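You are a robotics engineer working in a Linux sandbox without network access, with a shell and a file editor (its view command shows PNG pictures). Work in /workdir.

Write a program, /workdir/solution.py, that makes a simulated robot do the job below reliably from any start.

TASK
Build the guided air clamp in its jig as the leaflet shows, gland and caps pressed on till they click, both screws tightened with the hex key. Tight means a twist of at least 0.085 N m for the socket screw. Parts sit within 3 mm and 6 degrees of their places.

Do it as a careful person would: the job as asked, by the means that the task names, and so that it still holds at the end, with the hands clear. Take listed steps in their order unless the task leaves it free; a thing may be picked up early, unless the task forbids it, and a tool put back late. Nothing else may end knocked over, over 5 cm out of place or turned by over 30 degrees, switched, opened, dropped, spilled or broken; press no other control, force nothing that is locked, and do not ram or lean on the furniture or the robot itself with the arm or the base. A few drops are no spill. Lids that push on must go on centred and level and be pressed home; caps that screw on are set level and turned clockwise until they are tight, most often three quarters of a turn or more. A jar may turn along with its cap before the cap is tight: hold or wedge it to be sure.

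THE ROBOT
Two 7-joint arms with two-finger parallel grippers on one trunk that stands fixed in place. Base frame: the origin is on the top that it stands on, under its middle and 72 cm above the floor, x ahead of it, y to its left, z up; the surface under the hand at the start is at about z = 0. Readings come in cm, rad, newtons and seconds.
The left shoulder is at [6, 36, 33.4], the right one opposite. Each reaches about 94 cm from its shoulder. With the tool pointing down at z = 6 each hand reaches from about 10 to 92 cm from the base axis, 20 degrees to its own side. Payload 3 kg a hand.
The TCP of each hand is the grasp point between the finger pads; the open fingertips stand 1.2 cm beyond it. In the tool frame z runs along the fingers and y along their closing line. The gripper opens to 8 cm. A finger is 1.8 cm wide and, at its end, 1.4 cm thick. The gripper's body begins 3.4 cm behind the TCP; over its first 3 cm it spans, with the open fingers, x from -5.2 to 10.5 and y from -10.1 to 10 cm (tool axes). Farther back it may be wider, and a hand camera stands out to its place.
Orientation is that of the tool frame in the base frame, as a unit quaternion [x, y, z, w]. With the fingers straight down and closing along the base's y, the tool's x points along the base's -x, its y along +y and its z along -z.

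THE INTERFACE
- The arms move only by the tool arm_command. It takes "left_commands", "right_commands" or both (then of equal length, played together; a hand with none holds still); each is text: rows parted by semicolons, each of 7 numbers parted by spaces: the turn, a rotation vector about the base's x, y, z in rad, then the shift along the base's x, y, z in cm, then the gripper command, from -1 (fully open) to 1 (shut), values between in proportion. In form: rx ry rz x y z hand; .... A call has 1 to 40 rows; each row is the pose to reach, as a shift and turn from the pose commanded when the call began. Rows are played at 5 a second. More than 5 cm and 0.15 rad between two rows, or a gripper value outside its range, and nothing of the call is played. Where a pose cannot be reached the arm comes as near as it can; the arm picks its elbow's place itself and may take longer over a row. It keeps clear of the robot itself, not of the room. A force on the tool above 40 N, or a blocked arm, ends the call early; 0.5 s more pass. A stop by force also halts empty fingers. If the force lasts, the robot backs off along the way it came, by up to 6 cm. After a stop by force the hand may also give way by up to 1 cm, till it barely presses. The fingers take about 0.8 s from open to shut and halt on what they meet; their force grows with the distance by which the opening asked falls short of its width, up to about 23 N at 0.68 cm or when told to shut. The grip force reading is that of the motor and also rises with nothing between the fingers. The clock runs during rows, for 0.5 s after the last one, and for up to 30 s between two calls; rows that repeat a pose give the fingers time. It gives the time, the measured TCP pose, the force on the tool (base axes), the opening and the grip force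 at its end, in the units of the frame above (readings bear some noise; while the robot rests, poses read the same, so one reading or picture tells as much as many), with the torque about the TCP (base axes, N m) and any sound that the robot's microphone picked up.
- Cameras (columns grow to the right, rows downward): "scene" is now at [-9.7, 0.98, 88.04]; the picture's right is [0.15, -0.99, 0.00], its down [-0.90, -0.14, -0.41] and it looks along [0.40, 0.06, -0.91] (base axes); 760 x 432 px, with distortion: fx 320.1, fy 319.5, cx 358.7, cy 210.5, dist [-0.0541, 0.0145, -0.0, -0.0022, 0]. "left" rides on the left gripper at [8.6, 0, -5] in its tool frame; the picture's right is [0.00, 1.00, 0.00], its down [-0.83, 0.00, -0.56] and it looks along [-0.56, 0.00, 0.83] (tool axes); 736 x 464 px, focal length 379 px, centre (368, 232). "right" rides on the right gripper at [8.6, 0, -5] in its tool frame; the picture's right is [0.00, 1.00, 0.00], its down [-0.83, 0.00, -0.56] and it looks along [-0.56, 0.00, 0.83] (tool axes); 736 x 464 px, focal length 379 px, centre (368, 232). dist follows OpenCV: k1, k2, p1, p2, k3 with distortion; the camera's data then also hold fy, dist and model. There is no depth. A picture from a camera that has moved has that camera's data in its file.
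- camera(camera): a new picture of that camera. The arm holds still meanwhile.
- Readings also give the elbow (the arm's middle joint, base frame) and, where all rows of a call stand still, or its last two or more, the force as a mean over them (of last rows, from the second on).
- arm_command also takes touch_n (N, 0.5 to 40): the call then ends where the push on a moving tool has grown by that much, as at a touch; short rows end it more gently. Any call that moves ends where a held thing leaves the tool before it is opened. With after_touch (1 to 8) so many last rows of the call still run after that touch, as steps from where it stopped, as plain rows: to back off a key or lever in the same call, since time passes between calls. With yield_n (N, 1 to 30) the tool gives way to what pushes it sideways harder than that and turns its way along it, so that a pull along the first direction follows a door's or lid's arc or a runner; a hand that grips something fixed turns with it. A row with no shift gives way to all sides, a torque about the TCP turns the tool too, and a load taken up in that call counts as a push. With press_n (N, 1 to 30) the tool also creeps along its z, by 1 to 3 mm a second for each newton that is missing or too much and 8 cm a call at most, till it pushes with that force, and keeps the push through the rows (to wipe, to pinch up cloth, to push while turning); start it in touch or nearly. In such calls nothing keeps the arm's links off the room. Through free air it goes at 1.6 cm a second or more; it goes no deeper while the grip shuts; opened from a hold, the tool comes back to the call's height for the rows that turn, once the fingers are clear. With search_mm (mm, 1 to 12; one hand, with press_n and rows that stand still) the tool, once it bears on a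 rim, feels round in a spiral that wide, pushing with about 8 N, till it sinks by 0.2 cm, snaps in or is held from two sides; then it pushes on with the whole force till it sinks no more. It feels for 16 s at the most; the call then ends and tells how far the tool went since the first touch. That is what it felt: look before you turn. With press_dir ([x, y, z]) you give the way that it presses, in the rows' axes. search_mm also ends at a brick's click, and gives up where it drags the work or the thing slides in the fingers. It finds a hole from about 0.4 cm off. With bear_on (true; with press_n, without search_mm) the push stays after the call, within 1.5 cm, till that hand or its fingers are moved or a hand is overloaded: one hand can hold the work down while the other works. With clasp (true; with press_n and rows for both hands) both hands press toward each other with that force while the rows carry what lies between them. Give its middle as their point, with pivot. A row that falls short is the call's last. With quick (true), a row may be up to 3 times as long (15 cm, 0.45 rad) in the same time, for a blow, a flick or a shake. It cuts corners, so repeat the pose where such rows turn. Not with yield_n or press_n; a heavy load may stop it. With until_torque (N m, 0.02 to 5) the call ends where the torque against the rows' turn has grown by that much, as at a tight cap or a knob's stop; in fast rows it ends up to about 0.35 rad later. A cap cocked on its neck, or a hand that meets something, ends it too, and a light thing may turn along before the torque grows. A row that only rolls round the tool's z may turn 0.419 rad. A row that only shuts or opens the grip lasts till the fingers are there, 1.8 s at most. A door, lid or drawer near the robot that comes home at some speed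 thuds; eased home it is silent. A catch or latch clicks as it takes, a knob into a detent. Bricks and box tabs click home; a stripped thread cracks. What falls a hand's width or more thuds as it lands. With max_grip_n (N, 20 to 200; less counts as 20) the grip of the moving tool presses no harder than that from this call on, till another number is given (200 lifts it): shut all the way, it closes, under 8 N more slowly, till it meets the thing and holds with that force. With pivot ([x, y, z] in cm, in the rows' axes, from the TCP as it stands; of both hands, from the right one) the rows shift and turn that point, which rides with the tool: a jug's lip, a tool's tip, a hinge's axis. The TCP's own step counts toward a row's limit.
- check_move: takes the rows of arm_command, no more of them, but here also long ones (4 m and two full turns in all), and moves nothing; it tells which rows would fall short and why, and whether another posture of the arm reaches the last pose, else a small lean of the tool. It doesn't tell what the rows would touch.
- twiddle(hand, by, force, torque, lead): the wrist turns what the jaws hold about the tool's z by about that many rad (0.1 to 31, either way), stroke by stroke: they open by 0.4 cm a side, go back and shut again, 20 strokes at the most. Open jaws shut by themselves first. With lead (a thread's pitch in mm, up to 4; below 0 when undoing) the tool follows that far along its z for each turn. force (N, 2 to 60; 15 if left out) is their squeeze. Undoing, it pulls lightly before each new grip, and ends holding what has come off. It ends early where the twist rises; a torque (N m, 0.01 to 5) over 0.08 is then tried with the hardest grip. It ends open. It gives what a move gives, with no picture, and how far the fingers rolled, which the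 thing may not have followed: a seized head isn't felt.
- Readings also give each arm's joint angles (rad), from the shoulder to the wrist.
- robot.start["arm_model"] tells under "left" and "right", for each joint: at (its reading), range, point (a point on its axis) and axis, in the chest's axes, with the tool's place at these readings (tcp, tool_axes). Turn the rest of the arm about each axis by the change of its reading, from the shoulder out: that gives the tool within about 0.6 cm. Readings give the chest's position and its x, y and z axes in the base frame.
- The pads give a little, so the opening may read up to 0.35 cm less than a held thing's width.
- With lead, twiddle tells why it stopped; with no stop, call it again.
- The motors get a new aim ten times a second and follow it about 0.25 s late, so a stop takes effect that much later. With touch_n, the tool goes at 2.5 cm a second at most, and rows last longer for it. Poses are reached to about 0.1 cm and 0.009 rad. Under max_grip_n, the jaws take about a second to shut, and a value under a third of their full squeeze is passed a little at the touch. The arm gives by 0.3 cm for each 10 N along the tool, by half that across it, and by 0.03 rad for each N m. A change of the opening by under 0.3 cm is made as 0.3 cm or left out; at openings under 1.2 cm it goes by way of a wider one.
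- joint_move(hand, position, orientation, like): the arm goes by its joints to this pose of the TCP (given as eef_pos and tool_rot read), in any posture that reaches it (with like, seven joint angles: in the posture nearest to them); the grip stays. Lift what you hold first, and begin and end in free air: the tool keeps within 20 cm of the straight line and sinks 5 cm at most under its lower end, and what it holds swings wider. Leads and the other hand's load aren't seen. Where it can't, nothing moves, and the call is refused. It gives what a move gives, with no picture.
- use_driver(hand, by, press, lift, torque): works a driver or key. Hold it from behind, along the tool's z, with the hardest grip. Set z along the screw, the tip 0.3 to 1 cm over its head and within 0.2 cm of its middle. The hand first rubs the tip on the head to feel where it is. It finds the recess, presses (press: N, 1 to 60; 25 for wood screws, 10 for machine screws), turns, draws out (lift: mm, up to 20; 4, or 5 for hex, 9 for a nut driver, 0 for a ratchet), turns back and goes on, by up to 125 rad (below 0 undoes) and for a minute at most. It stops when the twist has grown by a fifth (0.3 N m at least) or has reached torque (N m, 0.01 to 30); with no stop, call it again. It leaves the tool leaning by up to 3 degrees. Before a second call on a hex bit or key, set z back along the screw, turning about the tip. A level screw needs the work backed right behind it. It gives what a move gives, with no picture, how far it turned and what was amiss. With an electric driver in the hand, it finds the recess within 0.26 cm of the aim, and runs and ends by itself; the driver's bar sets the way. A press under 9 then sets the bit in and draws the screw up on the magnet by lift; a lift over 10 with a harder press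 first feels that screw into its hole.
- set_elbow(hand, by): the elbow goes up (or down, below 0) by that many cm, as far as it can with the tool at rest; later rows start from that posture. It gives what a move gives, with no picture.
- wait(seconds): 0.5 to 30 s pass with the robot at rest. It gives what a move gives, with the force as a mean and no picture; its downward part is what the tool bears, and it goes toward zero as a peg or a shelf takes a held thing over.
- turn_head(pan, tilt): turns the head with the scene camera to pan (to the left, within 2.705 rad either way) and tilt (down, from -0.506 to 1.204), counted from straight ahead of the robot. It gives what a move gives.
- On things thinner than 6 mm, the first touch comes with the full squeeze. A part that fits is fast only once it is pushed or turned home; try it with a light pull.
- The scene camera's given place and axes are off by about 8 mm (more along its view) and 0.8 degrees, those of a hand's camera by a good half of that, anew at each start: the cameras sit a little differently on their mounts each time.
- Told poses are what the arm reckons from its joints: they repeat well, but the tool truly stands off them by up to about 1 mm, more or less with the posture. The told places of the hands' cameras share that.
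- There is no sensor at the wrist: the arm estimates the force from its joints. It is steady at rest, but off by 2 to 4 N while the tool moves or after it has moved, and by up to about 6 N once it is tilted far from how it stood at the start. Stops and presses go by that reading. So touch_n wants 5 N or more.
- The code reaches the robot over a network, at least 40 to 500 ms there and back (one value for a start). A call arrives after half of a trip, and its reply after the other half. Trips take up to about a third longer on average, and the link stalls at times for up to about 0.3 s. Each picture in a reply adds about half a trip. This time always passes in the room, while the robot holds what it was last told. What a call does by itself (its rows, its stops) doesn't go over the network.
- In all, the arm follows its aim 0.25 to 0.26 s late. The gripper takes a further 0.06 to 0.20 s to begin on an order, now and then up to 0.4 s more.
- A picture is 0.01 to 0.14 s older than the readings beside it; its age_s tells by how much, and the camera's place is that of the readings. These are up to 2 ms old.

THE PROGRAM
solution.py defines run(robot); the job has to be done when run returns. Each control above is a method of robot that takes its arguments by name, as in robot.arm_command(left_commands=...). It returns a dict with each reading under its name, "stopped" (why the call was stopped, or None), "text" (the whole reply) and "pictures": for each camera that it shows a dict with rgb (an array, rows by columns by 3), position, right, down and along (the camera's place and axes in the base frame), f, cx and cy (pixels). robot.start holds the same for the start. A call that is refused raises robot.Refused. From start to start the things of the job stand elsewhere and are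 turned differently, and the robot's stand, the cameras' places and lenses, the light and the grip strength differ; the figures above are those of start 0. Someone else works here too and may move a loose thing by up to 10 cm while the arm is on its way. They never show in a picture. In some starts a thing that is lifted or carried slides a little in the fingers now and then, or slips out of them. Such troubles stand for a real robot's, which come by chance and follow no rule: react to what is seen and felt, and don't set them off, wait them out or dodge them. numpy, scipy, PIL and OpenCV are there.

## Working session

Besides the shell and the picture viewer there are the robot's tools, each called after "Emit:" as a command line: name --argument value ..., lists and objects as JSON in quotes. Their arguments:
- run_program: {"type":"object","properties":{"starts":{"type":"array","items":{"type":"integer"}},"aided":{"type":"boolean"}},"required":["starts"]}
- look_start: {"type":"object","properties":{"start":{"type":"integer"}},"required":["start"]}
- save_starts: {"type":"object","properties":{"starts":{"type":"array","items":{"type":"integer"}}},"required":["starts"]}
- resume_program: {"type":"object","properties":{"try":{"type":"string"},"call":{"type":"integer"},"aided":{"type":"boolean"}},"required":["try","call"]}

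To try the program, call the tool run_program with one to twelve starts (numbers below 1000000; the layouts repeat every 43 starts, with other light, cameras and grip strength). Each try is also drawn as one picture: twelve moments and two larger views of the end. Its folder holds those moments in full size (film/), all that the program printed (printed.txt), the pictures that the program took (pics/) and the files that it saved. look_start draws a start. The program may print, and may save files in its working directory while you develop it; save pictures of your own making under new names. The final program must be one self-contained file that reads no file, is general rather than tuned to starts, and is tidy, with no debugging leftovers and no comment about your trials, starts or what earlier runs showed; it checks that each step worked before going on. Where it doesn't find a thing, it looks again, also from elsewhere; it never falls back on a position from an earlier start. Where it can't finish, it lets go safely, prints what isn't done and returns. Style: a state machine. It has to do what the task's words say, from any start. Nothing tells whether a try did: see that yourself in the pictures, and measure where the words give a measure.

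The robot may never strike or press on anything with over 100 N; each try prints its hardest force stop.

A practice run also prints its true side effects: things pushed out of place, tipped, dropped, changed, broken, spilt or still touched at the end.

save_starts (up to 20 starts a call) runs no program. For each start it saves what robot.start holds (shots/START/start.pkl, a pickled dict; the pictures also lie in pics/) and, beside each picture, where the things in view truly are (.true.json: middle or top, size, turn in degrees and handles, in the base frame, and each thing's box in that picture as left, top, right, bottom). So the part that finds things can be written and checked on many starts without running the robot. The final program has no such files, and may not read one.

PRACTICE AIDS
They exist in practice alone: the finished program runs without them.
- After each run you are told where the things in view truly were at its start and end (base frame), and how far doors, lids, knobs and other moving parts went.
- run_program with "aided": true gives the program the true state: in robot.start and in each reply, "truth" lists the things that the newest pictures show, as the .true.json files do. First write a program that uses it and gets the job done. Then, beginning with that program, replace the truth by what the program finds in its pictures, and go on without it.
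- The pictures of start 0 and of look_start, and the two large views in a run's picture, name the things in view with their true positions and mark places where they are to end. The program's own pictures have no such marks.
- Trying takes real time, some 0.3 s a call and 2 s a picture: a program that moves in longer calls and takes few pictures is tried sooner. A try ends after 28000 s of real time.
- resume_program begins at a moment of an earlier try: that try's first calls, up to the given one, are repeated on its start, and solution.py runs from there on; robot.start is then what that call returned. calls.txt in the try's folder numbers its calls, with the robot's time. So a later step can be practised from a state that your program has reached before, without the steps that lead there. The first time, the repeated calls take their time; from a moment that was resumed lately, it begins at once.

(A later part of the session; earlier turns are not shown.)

```bash
cd /workdir && ls && ls src && wc -l src/* && cat src/a_geom.py src/b_shape.py src/c_view.py
```

```text
cal10.pkl
cal2.pkl
e1.py
e2.py
e3.py
e4.py
e5.py
e6.py
e7.py
km.py
layouts.py
lib0.py
meas.py
mk.py
mock.py
mont.py
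pics
plantest.py
runs
shots
solution.py
src
start0
state3.pkl
states.pkl
t.py
t2.py
top.py
v
a_geom.py
b_shape.py
c_view.py
d_parts.py
e_kin.py
f_room.py
g_plan.py
h_arm.py
x_exp.py
x_test_arm.py
   65 src/a_geom.py
   97 src/b_shape.py
  119 src/c_view.py
   45 src/d_parts.py
   63 src/e_kin.py
   72 src/f_room.py
  112 src/g_plan.py
   78 src/h_arm.py
  145 src/x_exp.py
   40 src/x_test_arm.py
  836 total
import cv2
import numpy as np
from scipy import ndimage
from scipy.spatial.transform import Rotation

UP = np.array([0.0, 0.0, 1.0])
SIDES = ("left", "right")


# ---------------------------------------------------------------- geometry

def turn(vector):
    """Rotation matrix of a rotation vector."""
    return Rotation.from_rotvec(vector).as_matrix()


def turn_vector(matrix):
    return Rotation.from_matrix(matrix).as_rotvec()


def frame(position=(0, 0, 0), rotation=None):
    """Homogeneous 4 x 4 pose."""
    pose = np.eye(4)
    pose[:3, 3] = position
    if rotation is not None:
        pose[:3, :3] = rotation
    return pose


def upright(x, y, z=0.0, yaw=0.0):
    return frame((x, y, z), turn(UP * yaw))


def inverse(pose):
    return frame(-pose[:3, :3].T @ pose[:3, 3], pose[:3, :3].T)


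def apply(pose, points):
    return np.asarray(points, float) @ pose[:3, :3].T + pose[:3, 3]


def shifted(pose, shift):
    return frame(pose[:3, 3] + shift, pose[:3, :3])


def raised(pose, height):
    return shifted(pose, UP * height)


def yaw_of(pose):
    return np.arctan2(pose[1, 0], pose[0, 0])


def wrap(angle, period=2 * np.pi):
    return (angle + period / 2) % period - period / 2


def unit(vectors):
    return vectors / np.maximum(np.linalg.norm(vectors, axis=-1, keepdims=True), 1e-9)


def tool_axes(yaw, tilt):
    """Tool pointing down with a level closing line; a positive tilt lifts the camera's side."""
    return turn(UP * yaw) @ turn([0, tilt, 0]) @ np.diag([-1.0, 1.0, -1.0])


# ------------------------------------------------------------------ shapes

def box(x, y, length, width, foot, top):
    """A solid is (is round, centre, half sizes)."""
    return False, np.array([x, y, (foot + top) / 2]), np.array([length, width, top - foot]) / 2


def disc(x, y, diameter, foot, top):
    return (True,) + box(x, y, diameter, diameter, foot, top)[1:]


def circle(x, y, diameter, z):
    """An edge is (points, tangents)."""
    angles = np.linspace(0, 2 * np.pi, 32, endpoint=False)
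    spokes = np.c_[np.cos(angles), np.sin(angles), 0 * angles]
    return spokes * diameter / 2 + (x, y, z), np.cross(UP, spokes)


def line(start, end):
    start, end = np.array(start, float), np.array(end, float)
    count = int(np.clip(round(np.linalg.norm(end - start) * 3.1), 3, 16))
    points = start + (np.arange(count)[:, None] + 0.5) / count * (end - start)
    return points, np.tile(unit(end - start), (count, 1))


def rectangle(x, y, length, width, z):
    corners = [(x + i * length / 2, y + j * width / 2, z) for i, j in ((1, 1), (-1, 1), (-1, -1), (1, -1))]
    return [line(corners[i - 1], corners[i]) for i in range(4)]


def solid_edges(solid):
    is_round, (x, y, z), (a, b, c) = solid
    if is_round:
        return [circle(x, y, 2 * a, z + c), circle(x, y, 2 * a, z - c)]
    posts = [line((x + i * a, y + j * b, z - c), (x + i * a, y + j * b, z + c)) for i in (-1, 1) for j in (-1, 1)]
    return rectangle(x, y, 2 * a, 2 * b, z + c) + rectangle(x, y, 2 * a, 2 * b, z - c) + posts


def solid_corners(solid):
    is_round, centre, half = solid
    if is_round:
        return np.vstack([points[::2] for points, _ in solid_edges(solid)])
    return centre + half * np.array([(i, j, k) for i in (-1, 1) for j in (-1, 1) for k in (-1, 1)])


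def hidden(points, eye, solids):
    """Which points one of the solids hides from the eye."""
    rays = eye - points
    rays = np.where(np.abs(rays) < 1e-6, 1e-6, rays)
    result = np.zeros(len(points), bool)
    for is_round, centre, half in solids:
        start, half = points - centre, half - 0.02
        first, second = (-half - start) / rays, (half - start) / rays
        enter, leave = np.minimum(first, second).max(1), np.maximum(first, second).min(1)
        if is_round:
            square = (rays[:, :2] ** 2).sum(1)
            middle = -(start[:, :2] * rays[:, :2]).sum(1) / square
            spread = middle ** 2 - ((start[:, :2] ** 2).sum(1) - half[0] ** 2) / square
            root = np.sign(spread) * np.sqrt(np.abs(spread))
            enter, leave = np.maximum(enter, middle - root), np.minimum(leave, middle + root)
        result |= np.maximum(enter, 0) < np.minimum(leave, 1)
    return result


class Shape:
    """Boxes and upright cylinders, with the edges that a picture shows of them."""

    def __init__(self, solids, marks=(), plain=()):
        self.solids = list(solids) + list(plain)
        self.rounds = [solid for solid in solids if solid[0]]
        self.edges = [edge for solid in solids for edge in solid_edges(solid)] + list(marks)
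        self.corners = [solid_corners(solid) for solid in self.solids]
        self.height = max(centre[2] + half[2] for _, centre, half in self.solids)
        self.radius = max(np.hypot(*corners[:, :2].T).max() for corners in self.corners)

    def outline(self, eye):
        """Points and tangents of all edges, with the cylinders' flanks as seen from the eye."""
        edges = list(self.edges)
        for _, centre, half in self.rounds:
            away = eye[:2] - centre[:2]
            spread = np.arccos(min(1, half[0] / max(np.linalg.norm(away), 1e-6)))
            for angle in np.arctan2(away[1], away[0]) + np.array([-spread, spread]):
                middle = centre + half[0] * np.array([np.cos(angle), np.sin(angle), 0])
                edges.append(line(middle - UP * half[2], middle + UP * half[2]))
        return np.vstack([edge[0] for edge in edges]), np.vstack([edge[1] for edge in edges])


def finger_solids(opening):
    solids = []
    for sign in (-1, 1):
        inner = sign * opening / 2
        solids += [box(0, inner + sign * 0.68, 1.85, 1.4, -0.7, 1.2),
                   box(0, inner + sign * 1.25, 2.1, 1.4, -1.6, -0.6),
                   box(0, inner + sign * 1.7, 2.2, 1.5, -3.4, -1.6)]
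    return solids


# ---------------------------------------------------------------- pictures

class View:
    """A hand camera's picture with the poses of camera and tool."""

    def __init__(self, picture, mount, opening):
        self.rgb = np.asarray(picture["rgb"], np.float32)
        self.smooth = cv2.GaussianBlur(self.rgb, (0, 0), 0.8)
        self.size = np.array(self.rgb.shape[1::-1])
        self.focal = picture["f"]
        self.centre = np.array([picture["cx"], picture["cy"]]) - 0.5
        axes = turn(turn_vector(np.array([picture[key] for key in ("right", "down", "along")], float).T))
        self.told = frame(picture["position"], axes)
        self.pose = self.told @ mount
        self.tool = self.told @ inverse(CAMERA)
        self.opening = opening
        self.screens = []

    def project(self, points, pose=None):
        local = apply(inverse(self.pose if pose is None else pose), points)
        return local[..., :2] / np.maximum(local[..., 2:], 0.5) * self.focal + self.centre

    def on_level(self, pixels, z):
        """Where the rays of the pixels meet a height."""
        flat = (np.asarray(pixels, float) - self.centre) / self.focal
        rays = np.concatenate([flat, np.ones_like(flat[..., :1])], -1) @ self.pose[:3, :3].T
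        return self.pose[:3, 3] + rays * (z - self.pose[2, 3]) / np.minimum(rays[..., 2:], -0.02)

    def inside(self, pixels, border=3):
        return ((pixels > border) & (pixels < self.size - 1 - border)).all(-1)

    def covered(self, points):
        """Which points lie behind the fingers or behind other known things."""
        fingers = [(False, centre, half + 0.06) for _, centre, half in finger_solids(self.opening)]
        result = np.zeros(len(points), bool)
        for solids, pose in [(fingers, self.tool)] + self.screens:
            back = inverse(pose)
            result |= hidden(apply(back, points), apply(back, self.pose[:3, 3]), solids)
        return result

    def contrast(self, pixels, normals, offsets):
        """Relative colour step across each normal, at each offset along it."""
        spots = pixels[:, None] + normals[:, None] * offsets[:, None]
        before, after = (cv2.remap(self.smooth, (spots + normals[:, None] * side).astype(np.float32), None,
                                   cv2.INTER_LINEAR, borderMode=cv2.BORDER_REPLICATE) for side in (-0.8, 0.8))
        level = (before + after).mean((1, 2))[:, None] / 2
        return np.linalg.norm(after - before, axis=2) / (level + 30)


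def trace(view, shape, pose, camera=None, visibility=True):
    """Pixels of a shape's edges; with visibility also their normals and which of them show."""
    camera = view.pose if camera is None else camera
    eye = apply(inverse(pose), camera[:3, 3])
    points, tangents = shape.outline(eye)
    world = apply(pose, points)
    pixels = view.project(world, camera)
    if not visibility:
        return pixels
    along = view.project(apply(pose, points + 0.01 * tangents), camera) - pixels
    shown = view.inside(pixels) & ~hidden(points, eye, shape.solids) & ~view.covered(world)
    shown &= np.linalg.norm(along, axis=1) > 0.03
    return pixels, unit(along[:, ::-1] * (1, -1)), shown


def edge_offsets(view, pixels, normals, reach):
    """Offset to the best edge near each pixel, and how distinct that edge is (0 to 1)."""
    offsets = np.arange(-reach - 1, reach + 1.01, 0.5)
    steps = view.contrast(pixels, normals, offsets)
    middle = steps[:, 1:-1]
    peaks = (middle >= steps[:, :-2]) & (middle > steps[:, 2:])
    merit = peaks * np.sqrt(middle) * np.exp(-0.7 * (offsets[1:-1] / reach) ** 2)
    rows, best = np.arange(len(pixels)), merit.argmax(1) + 1
    low, top, high = steps[rows, best - 1], steps[rows, best], steps[rows, best + 1]
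    fine = np.clip(0.25 * (high - low) / np.maximum(2 * top - low - high, 1e-6), -0.3, 0.3)
    return offsets[best] + fine, np.clip((top - 0.04) / 0.12, 0, 1) * peaks[rows, best - 1]


def align(scene, spread, reaches=(4, 3, 2, 1.5, 1.5)):
    """Fits parameters so that edges fall on the pictures' edges.

    scene(parameters) lists (view, shape, pose, camera pose); spread is each parameter's
    expected size. Returns the parameters, the share of edge points found and their number."""
    spread = np.asarray(spread, float)
    values = np.zeros(len(spread))
    share, count = 0.0, 0
    for reach in reaches:
        items = scene(values)
        nudged = [scene(values + step) for step in np.diag(spread * 1e-3)]
        slopes, offsets, weights = [], [], []
        for index, item in enumerate(items):
            pixels, normals, shown = trace(*item)
            if not shown.any():
                continue
            offset, weight = edge_offsets(item[0], pixels[shown], normals[shown], reach)
            moves = np.array([trace(*other[index], visibility=False) - pixels for other in nudged])
            slopes.append((moves * normals).sum(2).T[shown] * 1e3)
            offsets.append(offset)
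            weights.append(weight)
        if not slopes:
            return values, 0.0, 0
        slopes, offsets, weights = np.vstack(slopes), np.concatenate(offsets), np.concatenate(weights)
        step, rest = np.zeros(len(spread)), offsets
        for scale in (reach, reach / 2, reach / 3):
            trust = weights / (1 + (rest / scale) ** 2) ** 2 / 2
            step = np.linalg.solve(slopes.T @ (slopes * trust[:, None]) + np.eye(len(spread)),
                                   slopes.T @ (trust * offsets) - values / spread)
            rest = offsets - slopes @ step
        values = values + step * spread
        share, count = float(np.mean((weights > 0.2) & (np.abs(rest) < 1.3))), len(rest)
    return values, share, count


def nudge(pose, change, about=(0, 0, 0)):
    """The pose after a shift and a turn (six numbers, base axes) about one of its points."""
    point = apply(pose, about)
    rotation = turn(change[3:6])
    return frame(point + change[:3] - rotation @ point, rotation) @ pose
```

```bash
cd /workdir && cat src/d_parts.py src/e_kin.py src/f_room.py
```

```text
# ------------------------------------------------------------------- parts
# Sizes are in cm. A part's frame has its origin under its middle and x along its length.

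CAMERA = frame((8.62, 0, -5.01), turn(turn_vector([[0, -0.8269, -0.5624], [1, 0, 0], [0, -0.5624, 0.8269]])))


def holes(places, y, diameter, z):
    return [circle(x, y, diameter, z) for x in places]


def rack(length, width, height, places, bore):
    feet = [box(side * (length / 2 + 1), 0, 2, 2.36, 0, 0.4) for side in (-1, 1)]
    return Shape([box(0, 0, length, width, 0, height)] + feet, holes(places, 0, bore, height))


SHAPES = {
    "jig": Shape([disc(i * 5.91, j * 4, 0.97, 1.97, 2.35) for i in (-1, 1) for j in (-1, 1)],
                 rectangle(0, 0, 13.93, 10.33, 1.97) + rectangle(0, -0.3, 9.01, 6.79, 1.97),
                 [box(i * 5.75, 0, 2.45, 10.35, 0, 1.97) for i in (-1, 1)]
                 + [box(0, 4.14, 13.95, 2.07, 0, 1.97), box(0, -4.44, 13.95, 1.47, 0, 1.97), box(0, 0, 13.95, 10.35, 0, 0.8)]),
    "body": Shape([box(0, 1.3, 8.8, 4, 0, 6), box(0, -2, 8.8, 2.6, 0, 2.1)]
                  + [disc(x, -2, 0.57, 2.1, 2.95) for x in (-1.2, 1.2)],
                  holes([0], 1.3, 2.48, 6) + holes([-3, 3], 1.3, 1.58, 6) + holes([-3, 3], -2, 0.68, 2.1)),
    "piston": Shape([disc(0, 0, 2.42, 0, 1.3), disc(0, 0, 1, 1.3, 8.2), disc(0, 0, 0.68, 8.2, 10.4)]),
    "ring": Shape([disc(0, 0, 2.3, 0, 0.95)], holes([0], 0, 1.1, 0.95)),
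    "gland": Shape([disc(0, 0, 3.3, 0.9, 1.8), disc(0, 0, 2.4, 0, 0.9)], holes([0], 0, 1.16, 1.8)),
    "bush": Shape([disc(0, 0, 2.13, 1.6, 2.5), disc(0, 0, 1.48, 0, 1.6)], holes([0], 0, 1.2, 2.5)),
    "rod": Shape([disc(0, 0, 1, 0, 8.2), disc(0, 0, 0.68, 8.2, 10.4)]),
    "plate": Shape([box(0, 0, 8.8, 3, 0, 1.2)], holes([-3, 0, 3], 0, 0.82, 1.2)),
    "cap": Shape([disc(0, 0, 1.8, 0, 1.27)], holes([0], 0, 1.44, 1.5), [disc(0, 0, 1.4, 1.27, 1.5)]),
    "seal": Shape([box(0, 0, 7.97, 2.36, 0, 0.66)], holes([-3, -1.2, 1.2, 3], 0, 0.7, 0.66)),
    "block": Shape([box(0, 0, 8, 2.4, 0, 1.8)] + [disc(x, 0, 1.25, 1.8, 3) for x in (-1.1, 1.1)],
                   holes([-3, 3], 0, 0.7, 1.8)),
    "screw": Shape([disc(0, 0, 1, 3.2, 3.8), disc(0, 0, 0.58, 0, 3.2)]),
    "key": Shape([box(0, 0, 6.32, 1.92, 12.3, 14.05), disc(0, 0, 0.48, 0, 12.3)]),
    "rod rack": rack(9.58, 3.18, 2.98, [-3, 3], 1.2),
    "bush rack": rack(8.38, 3.18, 2.3, [-2.6, 2.6], 1.69),
    "screw rack": rack(7.18, 2.78, 2.18, [-2.2, 2.2], 0.6),
    "key holder": rack(3.58, 3.18, 4.98, [0], 0.6),
    "leaflet": Shape([], [], [box(0, 0, 42.5, 20 - 19.3 * step / 8, 0, 26.6 * (step + 1) / 8) for step in range(8)]),
    "mast": Shape([], [], [disc(0, 0, 12, 0, 6), box(1, 0, 14.4, 9, 0, 12), box(-5, 0, 13, 8, 0, 90)]),
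    "arm base": Shape([], [], [disc(0, 0, 20.4, 0, 45), box(-4.5, 0, 18, 23, 0, 4)]),
}

# -------------------------------------------------------------- kinematics

class Chain:
    """Forward and inverse kinematics of one arm, for many postures at once."""

    def __init__(self, model, chest):
        self.zero = np.array(model["at"], float)
        self.low, self.high = np.array(model["range"], float).T
        self.low[3] = 0.5  # short of the stretched elbow
        self.points = apply(chest, model["point"])
        self.axes = unit(np.array(model["axis"], float) @ chest[:3, :3].T)
        self.tool = chest @ frame(model["tcp"], np.array(model["tool_axes"], float).T)
        self.base = self.points[0]
        self.mirror = np.sign(self.axes[0, 2])

    def forward(self, joints):
        """Tool poses (n, 4, 4), points on the joints (n, 7, 3) and their axes (n, 7, 3)."""
        joints = np.atleast_2d(joints)
        pose = np.tile(np.eye(4), (len(joints), 1, 1))
        points, axes = [], []
        for point, axis, angle in zip(self.points, self.axes, (joints - self.zero).T):
            points.append(pose[:, :3, :3] @ point + pose[:, :3, 3])
            axes.append(pose[:, :3, :3] @ axis)
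            step = np.tile(np.eye(4), (len(joints), 1, 1))
            step[:, :3, :3] = turn(angle[:, None] * axis)
            step[:, :3, 3] = point - step[:, :3, :3] @ point
            pose = pose @ step
        return pose @ self.tool, np.stack(points, 1), np.stack(axes, 1)

    def seed(self, poses):
        """Elbow-up postures that point toward the poses."""
        wrist = poses[:, :3, 3] - 20.7 * poses[:, :3, 2] - self.base
        bearing = np.arctan2(wrist[:, 1], wrist[:, 0])
        joints = np.tile([0.0, 0.2, 0.0, 2.3, 0.0, 0.9, 0.0], (len(poses), 1))
        joints[:, 0] = self.mirror * bearing
        yaw = np.arctan2(-poses[:, 0, 1], poses[:, 1, 1])
        middle = (self.low[6] + self.high[6]) / 2
        joints[:, 6] = middle + wrap(self.mirror * (bearing - yaw) - middle)
        return np.clip(joints, self.low + 0.1, self.high - 0.1)

    def solve(self, poses, start=None, rounds=45):
        """Postures for the poses and their margin to the joints' ends (negative: not reached)."""
        poses = np.asarray(poses)
        joints = self.seed(poses) if start is None else np.array(np.broadcast_to(start, (len(poses), 7)))
        for left in range(rounds, -1, -1):
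            tool, points, axes = self.forward(joints)
            error = np.c_[(poses[:, :3, 3] - tool[:, :3, 3]) / 30,
                          turn_vector(poses[:, :3, :3] @ tool[:, :3, :3].transpose(0, 2, 1))]
            if left == 0:
                break
            jacobian = np.concatenate([np.cross(axes, tool[:, None, :3, 3] - points) / 30, axes], 2)
            forward = jacobian.transpose(0, 2, 1)
            back = jacobian @ np.linalg.inv(forward @ jacobian + 2e-3 * np.eye(6))
            wish = np.maximum(self.low + 0.35 - joints, 0) - np.maximum(joints - self.high + 0.35, 0)
            wish[:, 2] -= 0.25 * joints[:, 2]
            wish *= 0.6 * (left > 5)
            step = wish + (back @ (error - (forward @ wish[..., None])[..., 0])[..., None])[..., 0]
            step /= np.maximum(1, np.abs(step).max(1, keepdims=True) / 0.35)
            joints = np.clip(joints + step, self.low, self.high)
        margin = np.minimum(joints - self.low, self.high - joints).min(1)
        return joints, np.where(np.linalg.norm(error, axis=1) < 0.004, margin, -1.0)



# --------------------------------------------------------- room and grasps

class Thing:
    def __init__(self, kind, pose):
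        self.kind, self.pose, self.shape = kind, pose, SHAPES[kind]
        self.fitted = False

    @property
    def middle(self):
        return apply(self.pose, UP * self.shape.height / 2)

    def distance(self, points):
        """Distance of points from the thing; the space under an upright thing counts as part of it."""
        local = apply(inverse(self.pose), points)
        result = np.full(len(points), np.inf)
        for is_round, centre, half in self.shape.solids:
            gaps = np.abs(local - centre) - half
            if self.pose[2, 2] > 0.9:
                gaps[:, 2] = local[:, 2] - centre[2] - half[2]
            if is_round:
                gaps = np.c_[np.hypot(*(local - centre)[:, :2].T) - half[0], gaps[:, 2]]
            result = np.minimum(result, np.linalg.norm(np.maximum(gaps, 0), axis=1) + np.minimum(gaps.max(1), 0))
        return result


def clearance(balls, things, reach=1.0):
    """Least gap, up to reach, between each set of balls (n, m, 4) and the things."""
    flat = balls.reshape(-1, 4)
    gaps = np.full(len(flat), float(reach))
    low, high = flat[:, :3] - flat[:, 3:] - reach, flat[:, :3] + flat[:, 3:] + reach
    for thing in things:
        corners = apply(thing.pose, np.vstack(thing.shape.corners))
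        (left, front, _), (right, back, top) = corners.min(0), corners.max(0)
        near = np.flatnonzero(low[:, 2] < top)
        near = near[(low[near, 0] < right) & (high[near, 0] > left) & (low[near, 1] < back) & (high[near, 1] > front)]
        if len(near):
            gaps[near] = np.minimum(gaps[near], thing.distance(flat[near, :3]) - flat[near, 3])
    return gaps.reshape(balls.shape[:2]).min(1, initial=reach)


def cover(solids, spacing, radius):
    """Balls (x, y, z, radius) on the surfaces of the solids' boxes."""
    points = []
    for _, centre, half in solids:
        grid = np.stack(np.meshgrid(*[np.linspace(-1, 1, int(np.ceil(2 * size / spacing)) + 1) for size in half]), -1)
        points.append(centre + half * grid[np.abs(grid).max(-1) == 1])
    points = np.vstack(points)
    return np.c_[points, np.full(len(points), radius)]


def carried(poses, balls):
    """Balls that ride with each of the poses."""
    centres = balls[:, :3] @ poses[:, :3, :3].transpose(0, 2, 1) + poses[:, None, :3, 3]
    return np.concatenate([centres, np.broadcast_to(balls[:, 3:], centres.shape[:2] + (1,))], 2)


HAND = np.vstack([cover([box(0, 0, 4, 20.4, -8, -3.4), box(-4, 0, 2.4, 3.2, -7.9, -4.5)], 1.2, 0.45),
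                  carried(CAMERA[None], cover([box(0, 0, 2.6, 2.6, -2.9, -0.3)], 0.9, 0.25))[0],
                  [(0, y, -9.5, 3.2) for y in np.linspace(-8, 8, 7)],
                  np.linspace((3, 0, -8.7, 0.85), (8, 0, -7.15, 0.85), 7)])


def link_balls(chain, joints):
    """Balls round the wrist and the forearm in each posture."""
    tools, points, axes = chain.forward(joints)
    wrist = carried(tools, np.array([(0, 0, -15, 6), (0, -4, -13, 5), (0, 0, -21, 7)]))
    elbow, bend, across = points[:, 3], points[:, 5], axes[:, 5]
    centres = [bend, bend + 6 * across, bend - 6 * across] + [bend + (elbow - bend) * k for k in (0.25, 0.5, 0.75)]
    radii = np.broadcast_to(np.array([7.5, 7, 7, 10.5, 10, 9])[:, None], (len(tools), 6, 1))
    return np.concatenate([wrist, np.concatenate([np.stack(centres, 1), radii], 2)], 1)
```

```bash
cd /workdir && cat src/g_plan.py src/h_arm.py src/x_exp.py
```

```text
class Site:
    """A place to hold a part: the middle of two opposite faces, their distance, the heights that
    they span and the height for the fingertips. Faces across x are marked as lengthwise."""

    def __init__(self, width, foot, top, tip, y=0.0, lengthwise=False, shifts=(0, -0.4, 0.4), tilts=range(-20, 61, 10)):
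        self.width, self.foot, self.top, self.tip, self.y = width, foot, top, tip, y
        self.bearing = np.pi / 2 if lengthwise else 0.0
        self.shifts, self.tilts = shifts, np.radians(tilts)


SITES = {
    "body": [Site(4, 3.2, 6, 3.7, y=1.3, shifts=(0, -1.2, 1.2))],
    "piston": [Site(1, 1.3, 8.2, 6.4)],
    "ring": [Site(2.3, 0, 0.95, 0.12)],
    "gland": [Site(3.3, 0.9, 1.8, 1.02)],
    "bush": [Site(2.13, 1.6, 2.5, 1.72)],
    "rod": [Site(1, 0, 8.2, 6.5)],
    "plate": [Site(3, 0, 1.2, 0.15, shifts=(0, -1.5, 1.5))],
    "cap": [Site(1.8, 0, 1.27, 0.18)],
    "seal": [Site(7.97, 0, 0.66, 0.08, lengthwise=True, shifts=(0.25,), tilts=(20, 25, 30, 35, 40, 45)), Site(2.36, 0, 0.66, 0.1, shifts=(0, -1.5, 1.5))],
    "block": [Site(3.45, 1.8, 3, 1.92, lengthwise=True), Site(2.4, 0, 1.8, 0.4, shifts=(0, -1.5, 1.5))],
    "screw": [Site(1, 3.2, 3.8, 2.75)],
    "key": [Site(1.92, 12.3, 14.05, 12.25, shifts=(0,), tilts=(0,))],
}
FOLDS = {"body": 1, "plate": 2, "seal": 2, "block": 2, "key": 2}
ROUND = 24
HOVER = 18.0


class Grip:
    """The tool's pose in a part's frame."""

    def __init__(self, site, tool, cost, play=0.9):
        self.site, self.tool, self.cost = site, tool, cost
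        self.width = site.width
        self.opening = min(8.0, site.width + play)


def grips_on(thing):
    grips = []
    for site in SITES[thing.kind]:
        for yaw in (site.bearing, site.bearing + np.pi)[:1 + (thing.kind == "body")]:
            for tilt in site.tilts:
                axes = tool_axes(yaw, tilt)
                height = site.tip + 1.2 * np.cos(tilt) + 0.9 * abs(np.sin(tilt))
                for shift in site.shifts:
                    tool = frame((shift * np.cos(yaw), site.y + shift * np.sin(yaw), height), axes)
                    line_ = apply(inverse(tool), [(0, site.y, z) for z in np.linspace(site.foot, site.top, 25)])
                    on_pad = (np.abs(line_[:, 0]) < 0.9) & (np.abs(line_[:, 2] - 0.28) < 0.92)
                    held = on_pad.mean() * (site.top - site.foot)
                    if held > 0.45 or abs(shift) > 1 or site.width > 7:
                        grips.append(Grip(site, tool, 1.2 * abs(shift) + abs(tilt - 0.4)))
    return grips


class Stance:
    """One way for an arm to have a part, at a given pose of the part, in a grip."""

    def __init__(self, arm, grip, part, joints, above, cost):
        self.arm, self.grip, self.part, self.joints, self.above, self.cost = arm, grip, part, joints, above, cost
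        self.tool = part @ grip.tool


def hover_over(tool, grip):
    """The tool raised till the hand and the part are clear of everything but the leaflet."""
    return raised(tool, max(6.0, HOVER + max(2.5, grip.tool[2, 3]) - tool[2, 3]))


def stances(arms, thing, pose, grips, others):
    """All ways, sorted by cost, to reach straight down to a part at the pose."""
    folds = FOLDS.get(thing.kind, ROUND)
    parts = np.array([pose @ upright(0, 0, 0, 2 * np.pi * k / folds) for k in range(folds)])
    free = []
    for grip in grips:
        tools = parts @ grip.tool
        hand = carried(tools, HAND)
        fingers = carried(tools, cover(finger_solids(grip.opening), 0.5, 0.05))
        gaps = np.minimum(clearance(hand, others + [Thing(thing.kind, pose)]), (hand[..., 2] - hand[..., 3]).min(1))
        gaps[clearance(fingers, others, 0.1) <= 0] = 0
        gaps[gaps > 0] = np.minimum(gaps[gaps > 0], clearance(fingers[gaps > 0] + (0, 0, 0.5, 0), others))
        free += [(grip, part, gap) for part, gap in zip(parts, gaps) if gap > 0]
    found = []
    for arm in arms if free else ():
        tools = np.array([part @ grip.tool for grip, part, _ in free])
        joints, margins = arm.chain.solve(tools)
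        good = np.flatnonzero(margins > 0.08)
        if not len(good):
            continue
        hovers = [hover_over(tools[i], free[i][0]) for i in good]
        above, upper = arm.chain.solve(hovers, joints[good], 15)
        room = clearance(link_balls(arm.chain, joints[good]), others, 3.0)
        raised_links = link_balls(arm.chain, above)
        shoulder = np.linalg.norm(raised_links[..., :3] - arm.chain.base * (1, -1, 1), axis=2) - raised_links[..., 3]
        room = np.minimum(room, shoulder.min(1) - 11.5)
        for i, posture, margin, space in zip(good, above, np.minimum(upper, margins[good]), room):
            grip, part, gap = free[i]
            if margin > 0.08 and space > 0:
                cost = 3 * max(0, 1 - gap / 0.6) ** 2 + 3 * max(0, 1 - margin / 0.5) ** 2 + (1 - space / 3) ** 2
                found.append(Stance(arm, grip, part, joints[i], posture, cost))
    return sorted(found, key=lambda stance: stance.cost)


def best_pair(picks, places):
    """The cheapest pick and place with the same arm and grip."""
    groups = {}
    for place in places:
        groups.setdefault((place.arm, place.grip), []).append(place)
    pairs = [(pick.cost + place.cost + pick.grip.cost + 0.15 * np.abs(pick.above - place.above).max(), pick, place)
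             for pick in picks for place in groups.get((pick.arm, pick.grip), [])[:8]]
    return min(pairs, key=lambda pair: pair[0], default=None)


# ------------------------------------------------------------------ motion

class Trouble(Exception):
    """A step cannot go on as planned."""


def between(start, goal, shares):
    spin = turn_vector(goal[:3, :3] @ start[:3, :3].T)
    return [frame(start[:3, 3] + share * (goal[:3, 3] - start[:3, 3]), turn(share * spin) @ start[:3, :3])
            for share in shares]


class Arm:
    def __init__(self, robot, side):
        self.robot, self.side = robot, side
        self.sign = 1 if side == "left" else -1
        start = robot.start
        self.chain = Chain(start["arm_model"][side], frame(start["chest position"], np.array(start["chest axes"]).T))
        self.mount = np.eye(4)
        self.width = 8.0
        self.read(start)
        self.aim = self.pose

    def read(self, reply):
        self.pose = frame(reply[self.side + "_eef_pos"], Rotation.from_quat(reply[self.side + "_tool_rot"]).as_matrix())
        self.joints = np.array(reply[self.side + "_joint angles"])
        self.opening = reply[self.side + "_gripper_width"]
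        self.force = np.array(reply[self.side + "_force"])
        self.stopped, self.text = reply["stopped"], reply["text"]

    def play(self, poses, **options):
        """Moves through the poses; tells whether the move ran to its end."""
        rows = [np.r_[turn_vector(pose[:3, :3] @ self.aim[:3, :3].T), pose[:3, 3] - self.aim[:3, 3], 1 - self.width / 4]
                for pose in poses]
        text = ";".join(" ".join("%.4f" % value for value in row) for row in rows)
        self.read(self.robot.arm_command(**{self.side + "_commands": text}, **options))
        arrived = not self.stopped and np.linalg.norm(self.pose[:3, 3] - poses[-1][:3, 3]) < 0.45
        self.aim = poses[-1] if arrived and "press_n" not in options else self.pose
        return arrived

    def move(self, goal, step=3.0, **options):
        """A straight move that starts and ends gently."""
        spin = np.linalg.norm(turn_vector(goal[:3, :3] @ self.aim[:3, :3].T))
        count = int(np.clip(np.ceil(1.5 * max(np.linalg.norm(goal[:3, 3] - self.aim[:3, 3]) / step, spin / 0.12)), 1, 39))
        shares = np.arange(1, count + 1) / count
        return self.play(between(self.aim, goal, shares ** 2 * (3 - 2 * shares)) + [goal], **options)

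    def feel(self, goal, touch=6.0, step=0.12):
        """A slow straight move that ends at a touch."""
        count = int(np.clip(np.ceil(np.linalg.norm(goal[:3, 3] - self.aim[:3, 3]) / step), 1, 40))
        return self.play(between(self.aim, goal, np.arange(1, count + 1) / count), touch_n=touch)

    def grip(self, width, **options):
        self.width = float(np.clip(width, 0, 8))
        self.play([self.aim] * 3, **options)

    def swing(self, pose, joints):
        self.read(self.robot.joint_move(hand=self.side, position=pose[:3, 3].tolist(), like=joints.tolist(),
                                        orientation=Rotation.from_matrix(pose[:3, :3]).as_quat().tolist()))
        self.aim = self.pose if self.stopped else pose

    def glide(self, pose, joints):
        """Follows the straight line in joint space, in pieces that are nearly straight for the tool too."""
        for pieces in (1, 2, 3, 4):
            path = np.linspace(self.joints, joints, 8 * pieces + 1)
            tools = self.chain.forward(path)[0]
            tracks = [tools[8 * k:8 * k + 9, :3, 3] for k in range(pieces)]
            if all(np.linalg.norm(track - np.linspace(track[0], track[-1], 9), axis=1).max() < 16
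                   and track[:, 2].min() > track[::8, 2].min() - 4 for track in tracks):
                break
        for k in range(8, 8 * pieces, 8):
            self.swing(tools[k], path[k])
        self.swing(pose, joints)

    def look(self):
        return View(self.robot.camera(camera=self.side)["pictures"][self.side], self.mount, self.opening)

import pickle, base64, os, time
np.set_printoptions(precision=3,suppress=True,linewidth=170)
NAMES={'cylinder body':'body','piston':'piston','bumper ring':'ring','rod gland':'gland','guide bush':'bush','guide rod':'rod','push plate':'plate','lock cap':'cap','seal plate':'seal','port block':'block','socket screw':'screw','tee handle hex key':'key','leaflet':'leaflet'}
LOG=open('log.txt','w')
import builtins
def print(*a,file=None,flush=True): builtins.print(*a,file=LOG,flush=True)
_play=Arm.play; _swing=Arm.swing
def _rep(a,what,goal):
    if not (a.stopped or 'heard' in a.reply or 'press' in what or 'touch_n\': 6' in what or what.startswith('play 3 ') and abs(a.opening-getattr(a,'lw',0))>.2 or np.linalg.norm(a.pose[:3,3]-goal[:3,3])>.2 or VERBOSE[0]): return
    a.lw=a.opening
    e=np.r_[a.pose[:3,3]-goal[:3,3]]
    extra={k:v for k,v in a.reply.items() if 'sound' in k or 'heard' in k}
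    print(file=LOG,flush=True,*(f'   [{what}] t={a.reply["clock"]:.1f} pos',a.pose[:3,3],'err',e,'f',a.force,'w',a.opening,a.reply[a.side+'_grasp_force'],(a.stopped or '')[:95],extra or ''))
_read=Arm.read
KEYS=['stopped','clock','chest position','chest axes','head pan, tilt']+[h+k for h in SIDES for k in ('_eef_pos','_tool_rot','_force','_ft_torque','_gripper_width','_grasp_force','_joint angles','_elbow')]
def read(a,r): a.reply=r; _read(a,r)
def play(a,poses,**o):
    r=_play(a,poses,**o); _rep(a,f'play {len(poses)} {o or ""}',poses[-1])
    if 'search_mm' in o: print('      ',{k:v for k,v in a.reply.items() if k not in KEYS and k not in('pictures','truth','text')})
    return r
def swing(a,p,q): _swing(a,p,q); _rep(a,'swing dq %.2f'%np.abs(a.joints-q).max(),p)
Arm.read=read; Arm.play=play; Arm.swing=swing
N=[0]
VERBOSE=[0]
def keep(view,items,tag):
    N[0]+=1
    im=cv2.resize(np.ascontiguousarray(view.rgb[:,:,::-1]).astype(np.uint8),None,fx=2,fy=2,interpolation=cv2.INTER_CUBIC)
    for it in items:
        px,n,shown=trace(*it)
        for p in px[shown]: cv2.circle(im,tuple(np.round((p+0.5)*2-0.5).astype(int)),1,(255,0,255),-1)
    cv2.imwrite(f'k{N[0]:03d}_{tag}.jpg',im,[1,88])
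    pickle.dump({'pic':{'rgb':view.rgb.astype(np.uint8)},'pose':view.pose,'tool':view.tool,'w':view.opening,'items':[(it[2]) for it in items]},open(f'k{N[0]:03d}_{tag}.pkl','wb'))
def six(a,b):
    return np.r_[a[:3,3]-b[:3,3],turn_vector(a[:3,:3]@b[:3,:3].T)]
class X:
    def __init__(s,robot,state):
        s.robot=robot; s.arms=[Arm(robot,h) for h in SIDES]
        for a,m in zip(s.arms,state['mounts']): a.mount=m; a.width=min(8,a.opening)
        s.things=[]
        for k,p,f in state['things']:
            t=Thing(k,p); t.fitted=f; s.things.append(t)
        s.B=state['B']
    def save(s,tag):
        pickle.dump({'mounts':[a.mount for a in s.arms],'things':[(t.kind,t.pose,t.fitted) for t in s.things],'B':s.B},open(f'state_{tag}.pkl','wb'))
        print('SAVED',tag,'clock',max(a.reply['clock'] for a in s.arms))
    def park(s,a):
        p=frame((-26,a.sign*76,46),tool_axes(a.sign*2.25,0))
        if np.linalg.norm(a.pose[:3,3]-p[:3,3])>3: s.travel(a,p,a.chain.solve([p])[0][0])
    def gap(s,a,qs):
        path=np.vstack([np.linspace(u,v,12) for u,v in zip(qs,qs[1:])])
        tools=a.chain.forward(path)[0]
        balls=np.concatenate([carried(tools,np.vstack([HAND[::5],[(0,0,0,3.0)]])),link_balls(a.chain,path)],1)
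        low=np.c_[tools[:,:3,3]-UP*s.drop,np.full(len(tools),2.0)][:,None]
        return clearance(np.concatenate([balls,low],1),[t for t in s.things if t is not s.held and t.kind!='arm base'],3).min()
    drop=0; held=None
    def travel(s,a,pose,q):
        for up in (0,10,20):
            via=[raised(p,max(0,min(up,42-p[2,3]))) for p in (a.aim,pose)]
            vq=a.chain.solve(via,np.array([a.joints,q]),20)[0]
            if s.gap(a,[a.joints,*vq,q])>0.5: break
        if via[0][2,3]>a.aim[2,3]+.1: a.move(via[0],4)
        if via[1][2,3]>pose[2,3]+.1: a.glide(via[1],vq[1])
        a.glide(pose,q)
    def screens(s,view,skip,near):
        view.screens=[(t.shape.solids,t.pose) for t in s.things if t not in skip and np.linalg.norm(t.pose[:2,3]-near[:2])<12 and t.kind not in('leaflet','arm base')]
    def locate(s,a,th,reaches=(8,6,4,3,2,1.5),sp=.3):
        v=a.look(); s.screens(v,[th],th.pose[:3,3]); P=th.pose
        yaw=.05 if th.kind in FOLDS else 1e-5
        sc=lambda p:[(v,th.shape,nudge(P,np.r_[p[:3],0,0,p[3]]),v.pose)]
        p,sh,n=align(sc,[sp,sp,.03,yaw],reaches); th.pose=sc(p)[0][2]
        print('  locate',th.kind,p,round(sh,2),n); keep(v,sc(p),'loc_'+th.kind)
    def pick(s,th,st,force=None):
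        a=st.arm; g=st.grip
        for o in s.arms:
            if o is not a: s.park(o)
        spin=inverse(th.pose)@st.part
        a.width=g.opening
        s.travel(a,hover_over(st.tool,g),st.above)
        pre=max(2.0,th.shape.height-g.site.tip+1.0)
        a.move(raised(st.tool,pre))
        s.locate(a,th)
        tool=th.pose@spin@g.tool
        a.move(raised(tool,0.8),touch_n=8); a.feel(tool,8,.2)
        a.grip(0 if force is None else g.width-force)
        th.pose=th.pose@spin
        s.inhand=inverse(a.pose)@th.pose; s.inhand[1,3]=inverse(g.tool)[1,3]; s.held=th; s.drop=g.tool[2,3]
        if not a.move(hover_over(tool,g)): raise Trouble('dropped')
    def inspect(s,a,th,v=None):
        v=v or a.look(); v.screens=[]; H=s.inhand
        sc=lambda p:[(v,th.shape,v.tool@frame(p[:3],turn(p[3:]))@H,v.pose)]
        p,sh,n=align(sc,[.15,.03,.15,.005,.04,.005],(6,4,3,2,1.5,1.5))
        s.inhand=frame(p[:3],turn(p[3:]))@H
        print('  inhand',th.kind,p,round(sh,2),n); keep(v,sc(p),'hand_'+th.kind)
    def site(s,a,th=None):
        v=a.look()
        if th is not None: s.inspect(a,th,v)
        group=[t for t in s.things if t.fitted and t.kind!='ring'] or [t for t in s.things if t.kind=='jig']
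        v.screens=[(t.shape.solids,t.pose) for t in group]+([(th.shape.solids,v.tool@s.inhand)] if th else [])
        B=s.B; ref=[t for t in group if t.kind in('body','jig','plate')]
        mv=lambda p:nudge(B,p,UP*5)@inverse(B)
        def sc(p):
            v.screens[:len(group)]=[(t.shape.solids,mv(p)@t.pose) for t in group]
            return [(v,t.shape,mv(p)@t.pose,v.pose) for t in ref[:1]]
        def sc2(p):
            return [(v,t.shape,mv(p)@t.pose,v.pose) for t in ref[:1]]
        v.screens=[x for x,t in zip(v.screens,group+[None]) if t is not ref[0]]
        p,sh,n=align(sc2,[.15,.15,.08,.003,.003,.01],(6,4,3,2,1.5,1.5))
        print('  site',p,round(sh,2),n); keep(v,sc2(p)+[(v,t.shape,mv(p)@t.pose,v.pose) for t in group if t is not ref[0]],'site')
        return mv(p)
    def plan(s,kind,seat,filt=None):
        th=next(t for t in s.things if t.kind==kind and not t.fitted); others=[t for t in s.things if t is not th]
        goal=s.B@upright(*seat); G=[g for g in grips_on(th) if filt is None or filt(g)]
        pk=stances(s.arms,th,th.pose,G,others); pl=stances(s.arms,th,goal,G,others)
        c,pk,pl=best_pair(pk,pl)
        print('PLAN',kind,pk.arm.side,round(c,2),'tilt',round(np.degrees(np.arcsin(pk.tool[2,0]))),pk.grip.tool[:3,3],[round(np.degrees(np.arctan2(-t[0,1],t[1,1]))) for t in (pk.tool,pl.tool)])
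        return th,pk,pl
    def bring(s,th,pl,lead):
        a=pl.arm
        s.travel(a,raised(hover_over(pl.tool,pl.grip),0),pl.above)
        a.move(raised(pl.part,lead+1.0)@inverse(s.inhand))
        C=s.site(a,th)
        part=C@pl.part
        if th.kind not in FOLDS:
            now=a.aim@s.inhand; part=part@upright(0,0,0,yaw_of(inverse(part)@now))
        return part@inverse(s.inhand)
    def leave(s,th,pl,final=None):
        a=pl.arm
        th.pose=(a.pose@s.inhand) if final is None else final; th.fitted=True; s.held=None; s.drop=0
        print('  left at (body frame)',six(inverse(s.B)@a.pose@s.inhand,np.eye(4)))
        a.grip(pl.grip.opening)
        a.move(raised(a.aim,3)); a.move(hover_over(pl.tool,pl.grip))
    def put(s,kind,seat,lead,press=None,filt=None,force=None,over=.4):
        th,pk,pl=s.plan(kind,seat,filt); a=pk.arm
        s.pick(th,pk,force); tool=s.bring(th,pl,lead)
        a.move(raised(tool,lead+.3))
        if lead<1.8: ok=a.feel(raised(tool,-over))
        else:
            ok=a.feel(raised(tool,lead-1.2))
            if ok: a.feel(raised(tool,-over),8,.2)
        h=a.pose[2,3]-tool[2,3]; print('  height over seat',round(h,2))
        if press: a.play([a.aim]*10,press_n=press,press_dir=[0,0,-1])
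        elif h>.3:
            a.play([a.aim]*10,press_n=10,press_dir=[0,0,-1],search_mm=3)
        s.leave(th,pl,s.B@upright(*seat)); s.site(a); s.save(kind+str(round(seat[0])))
```

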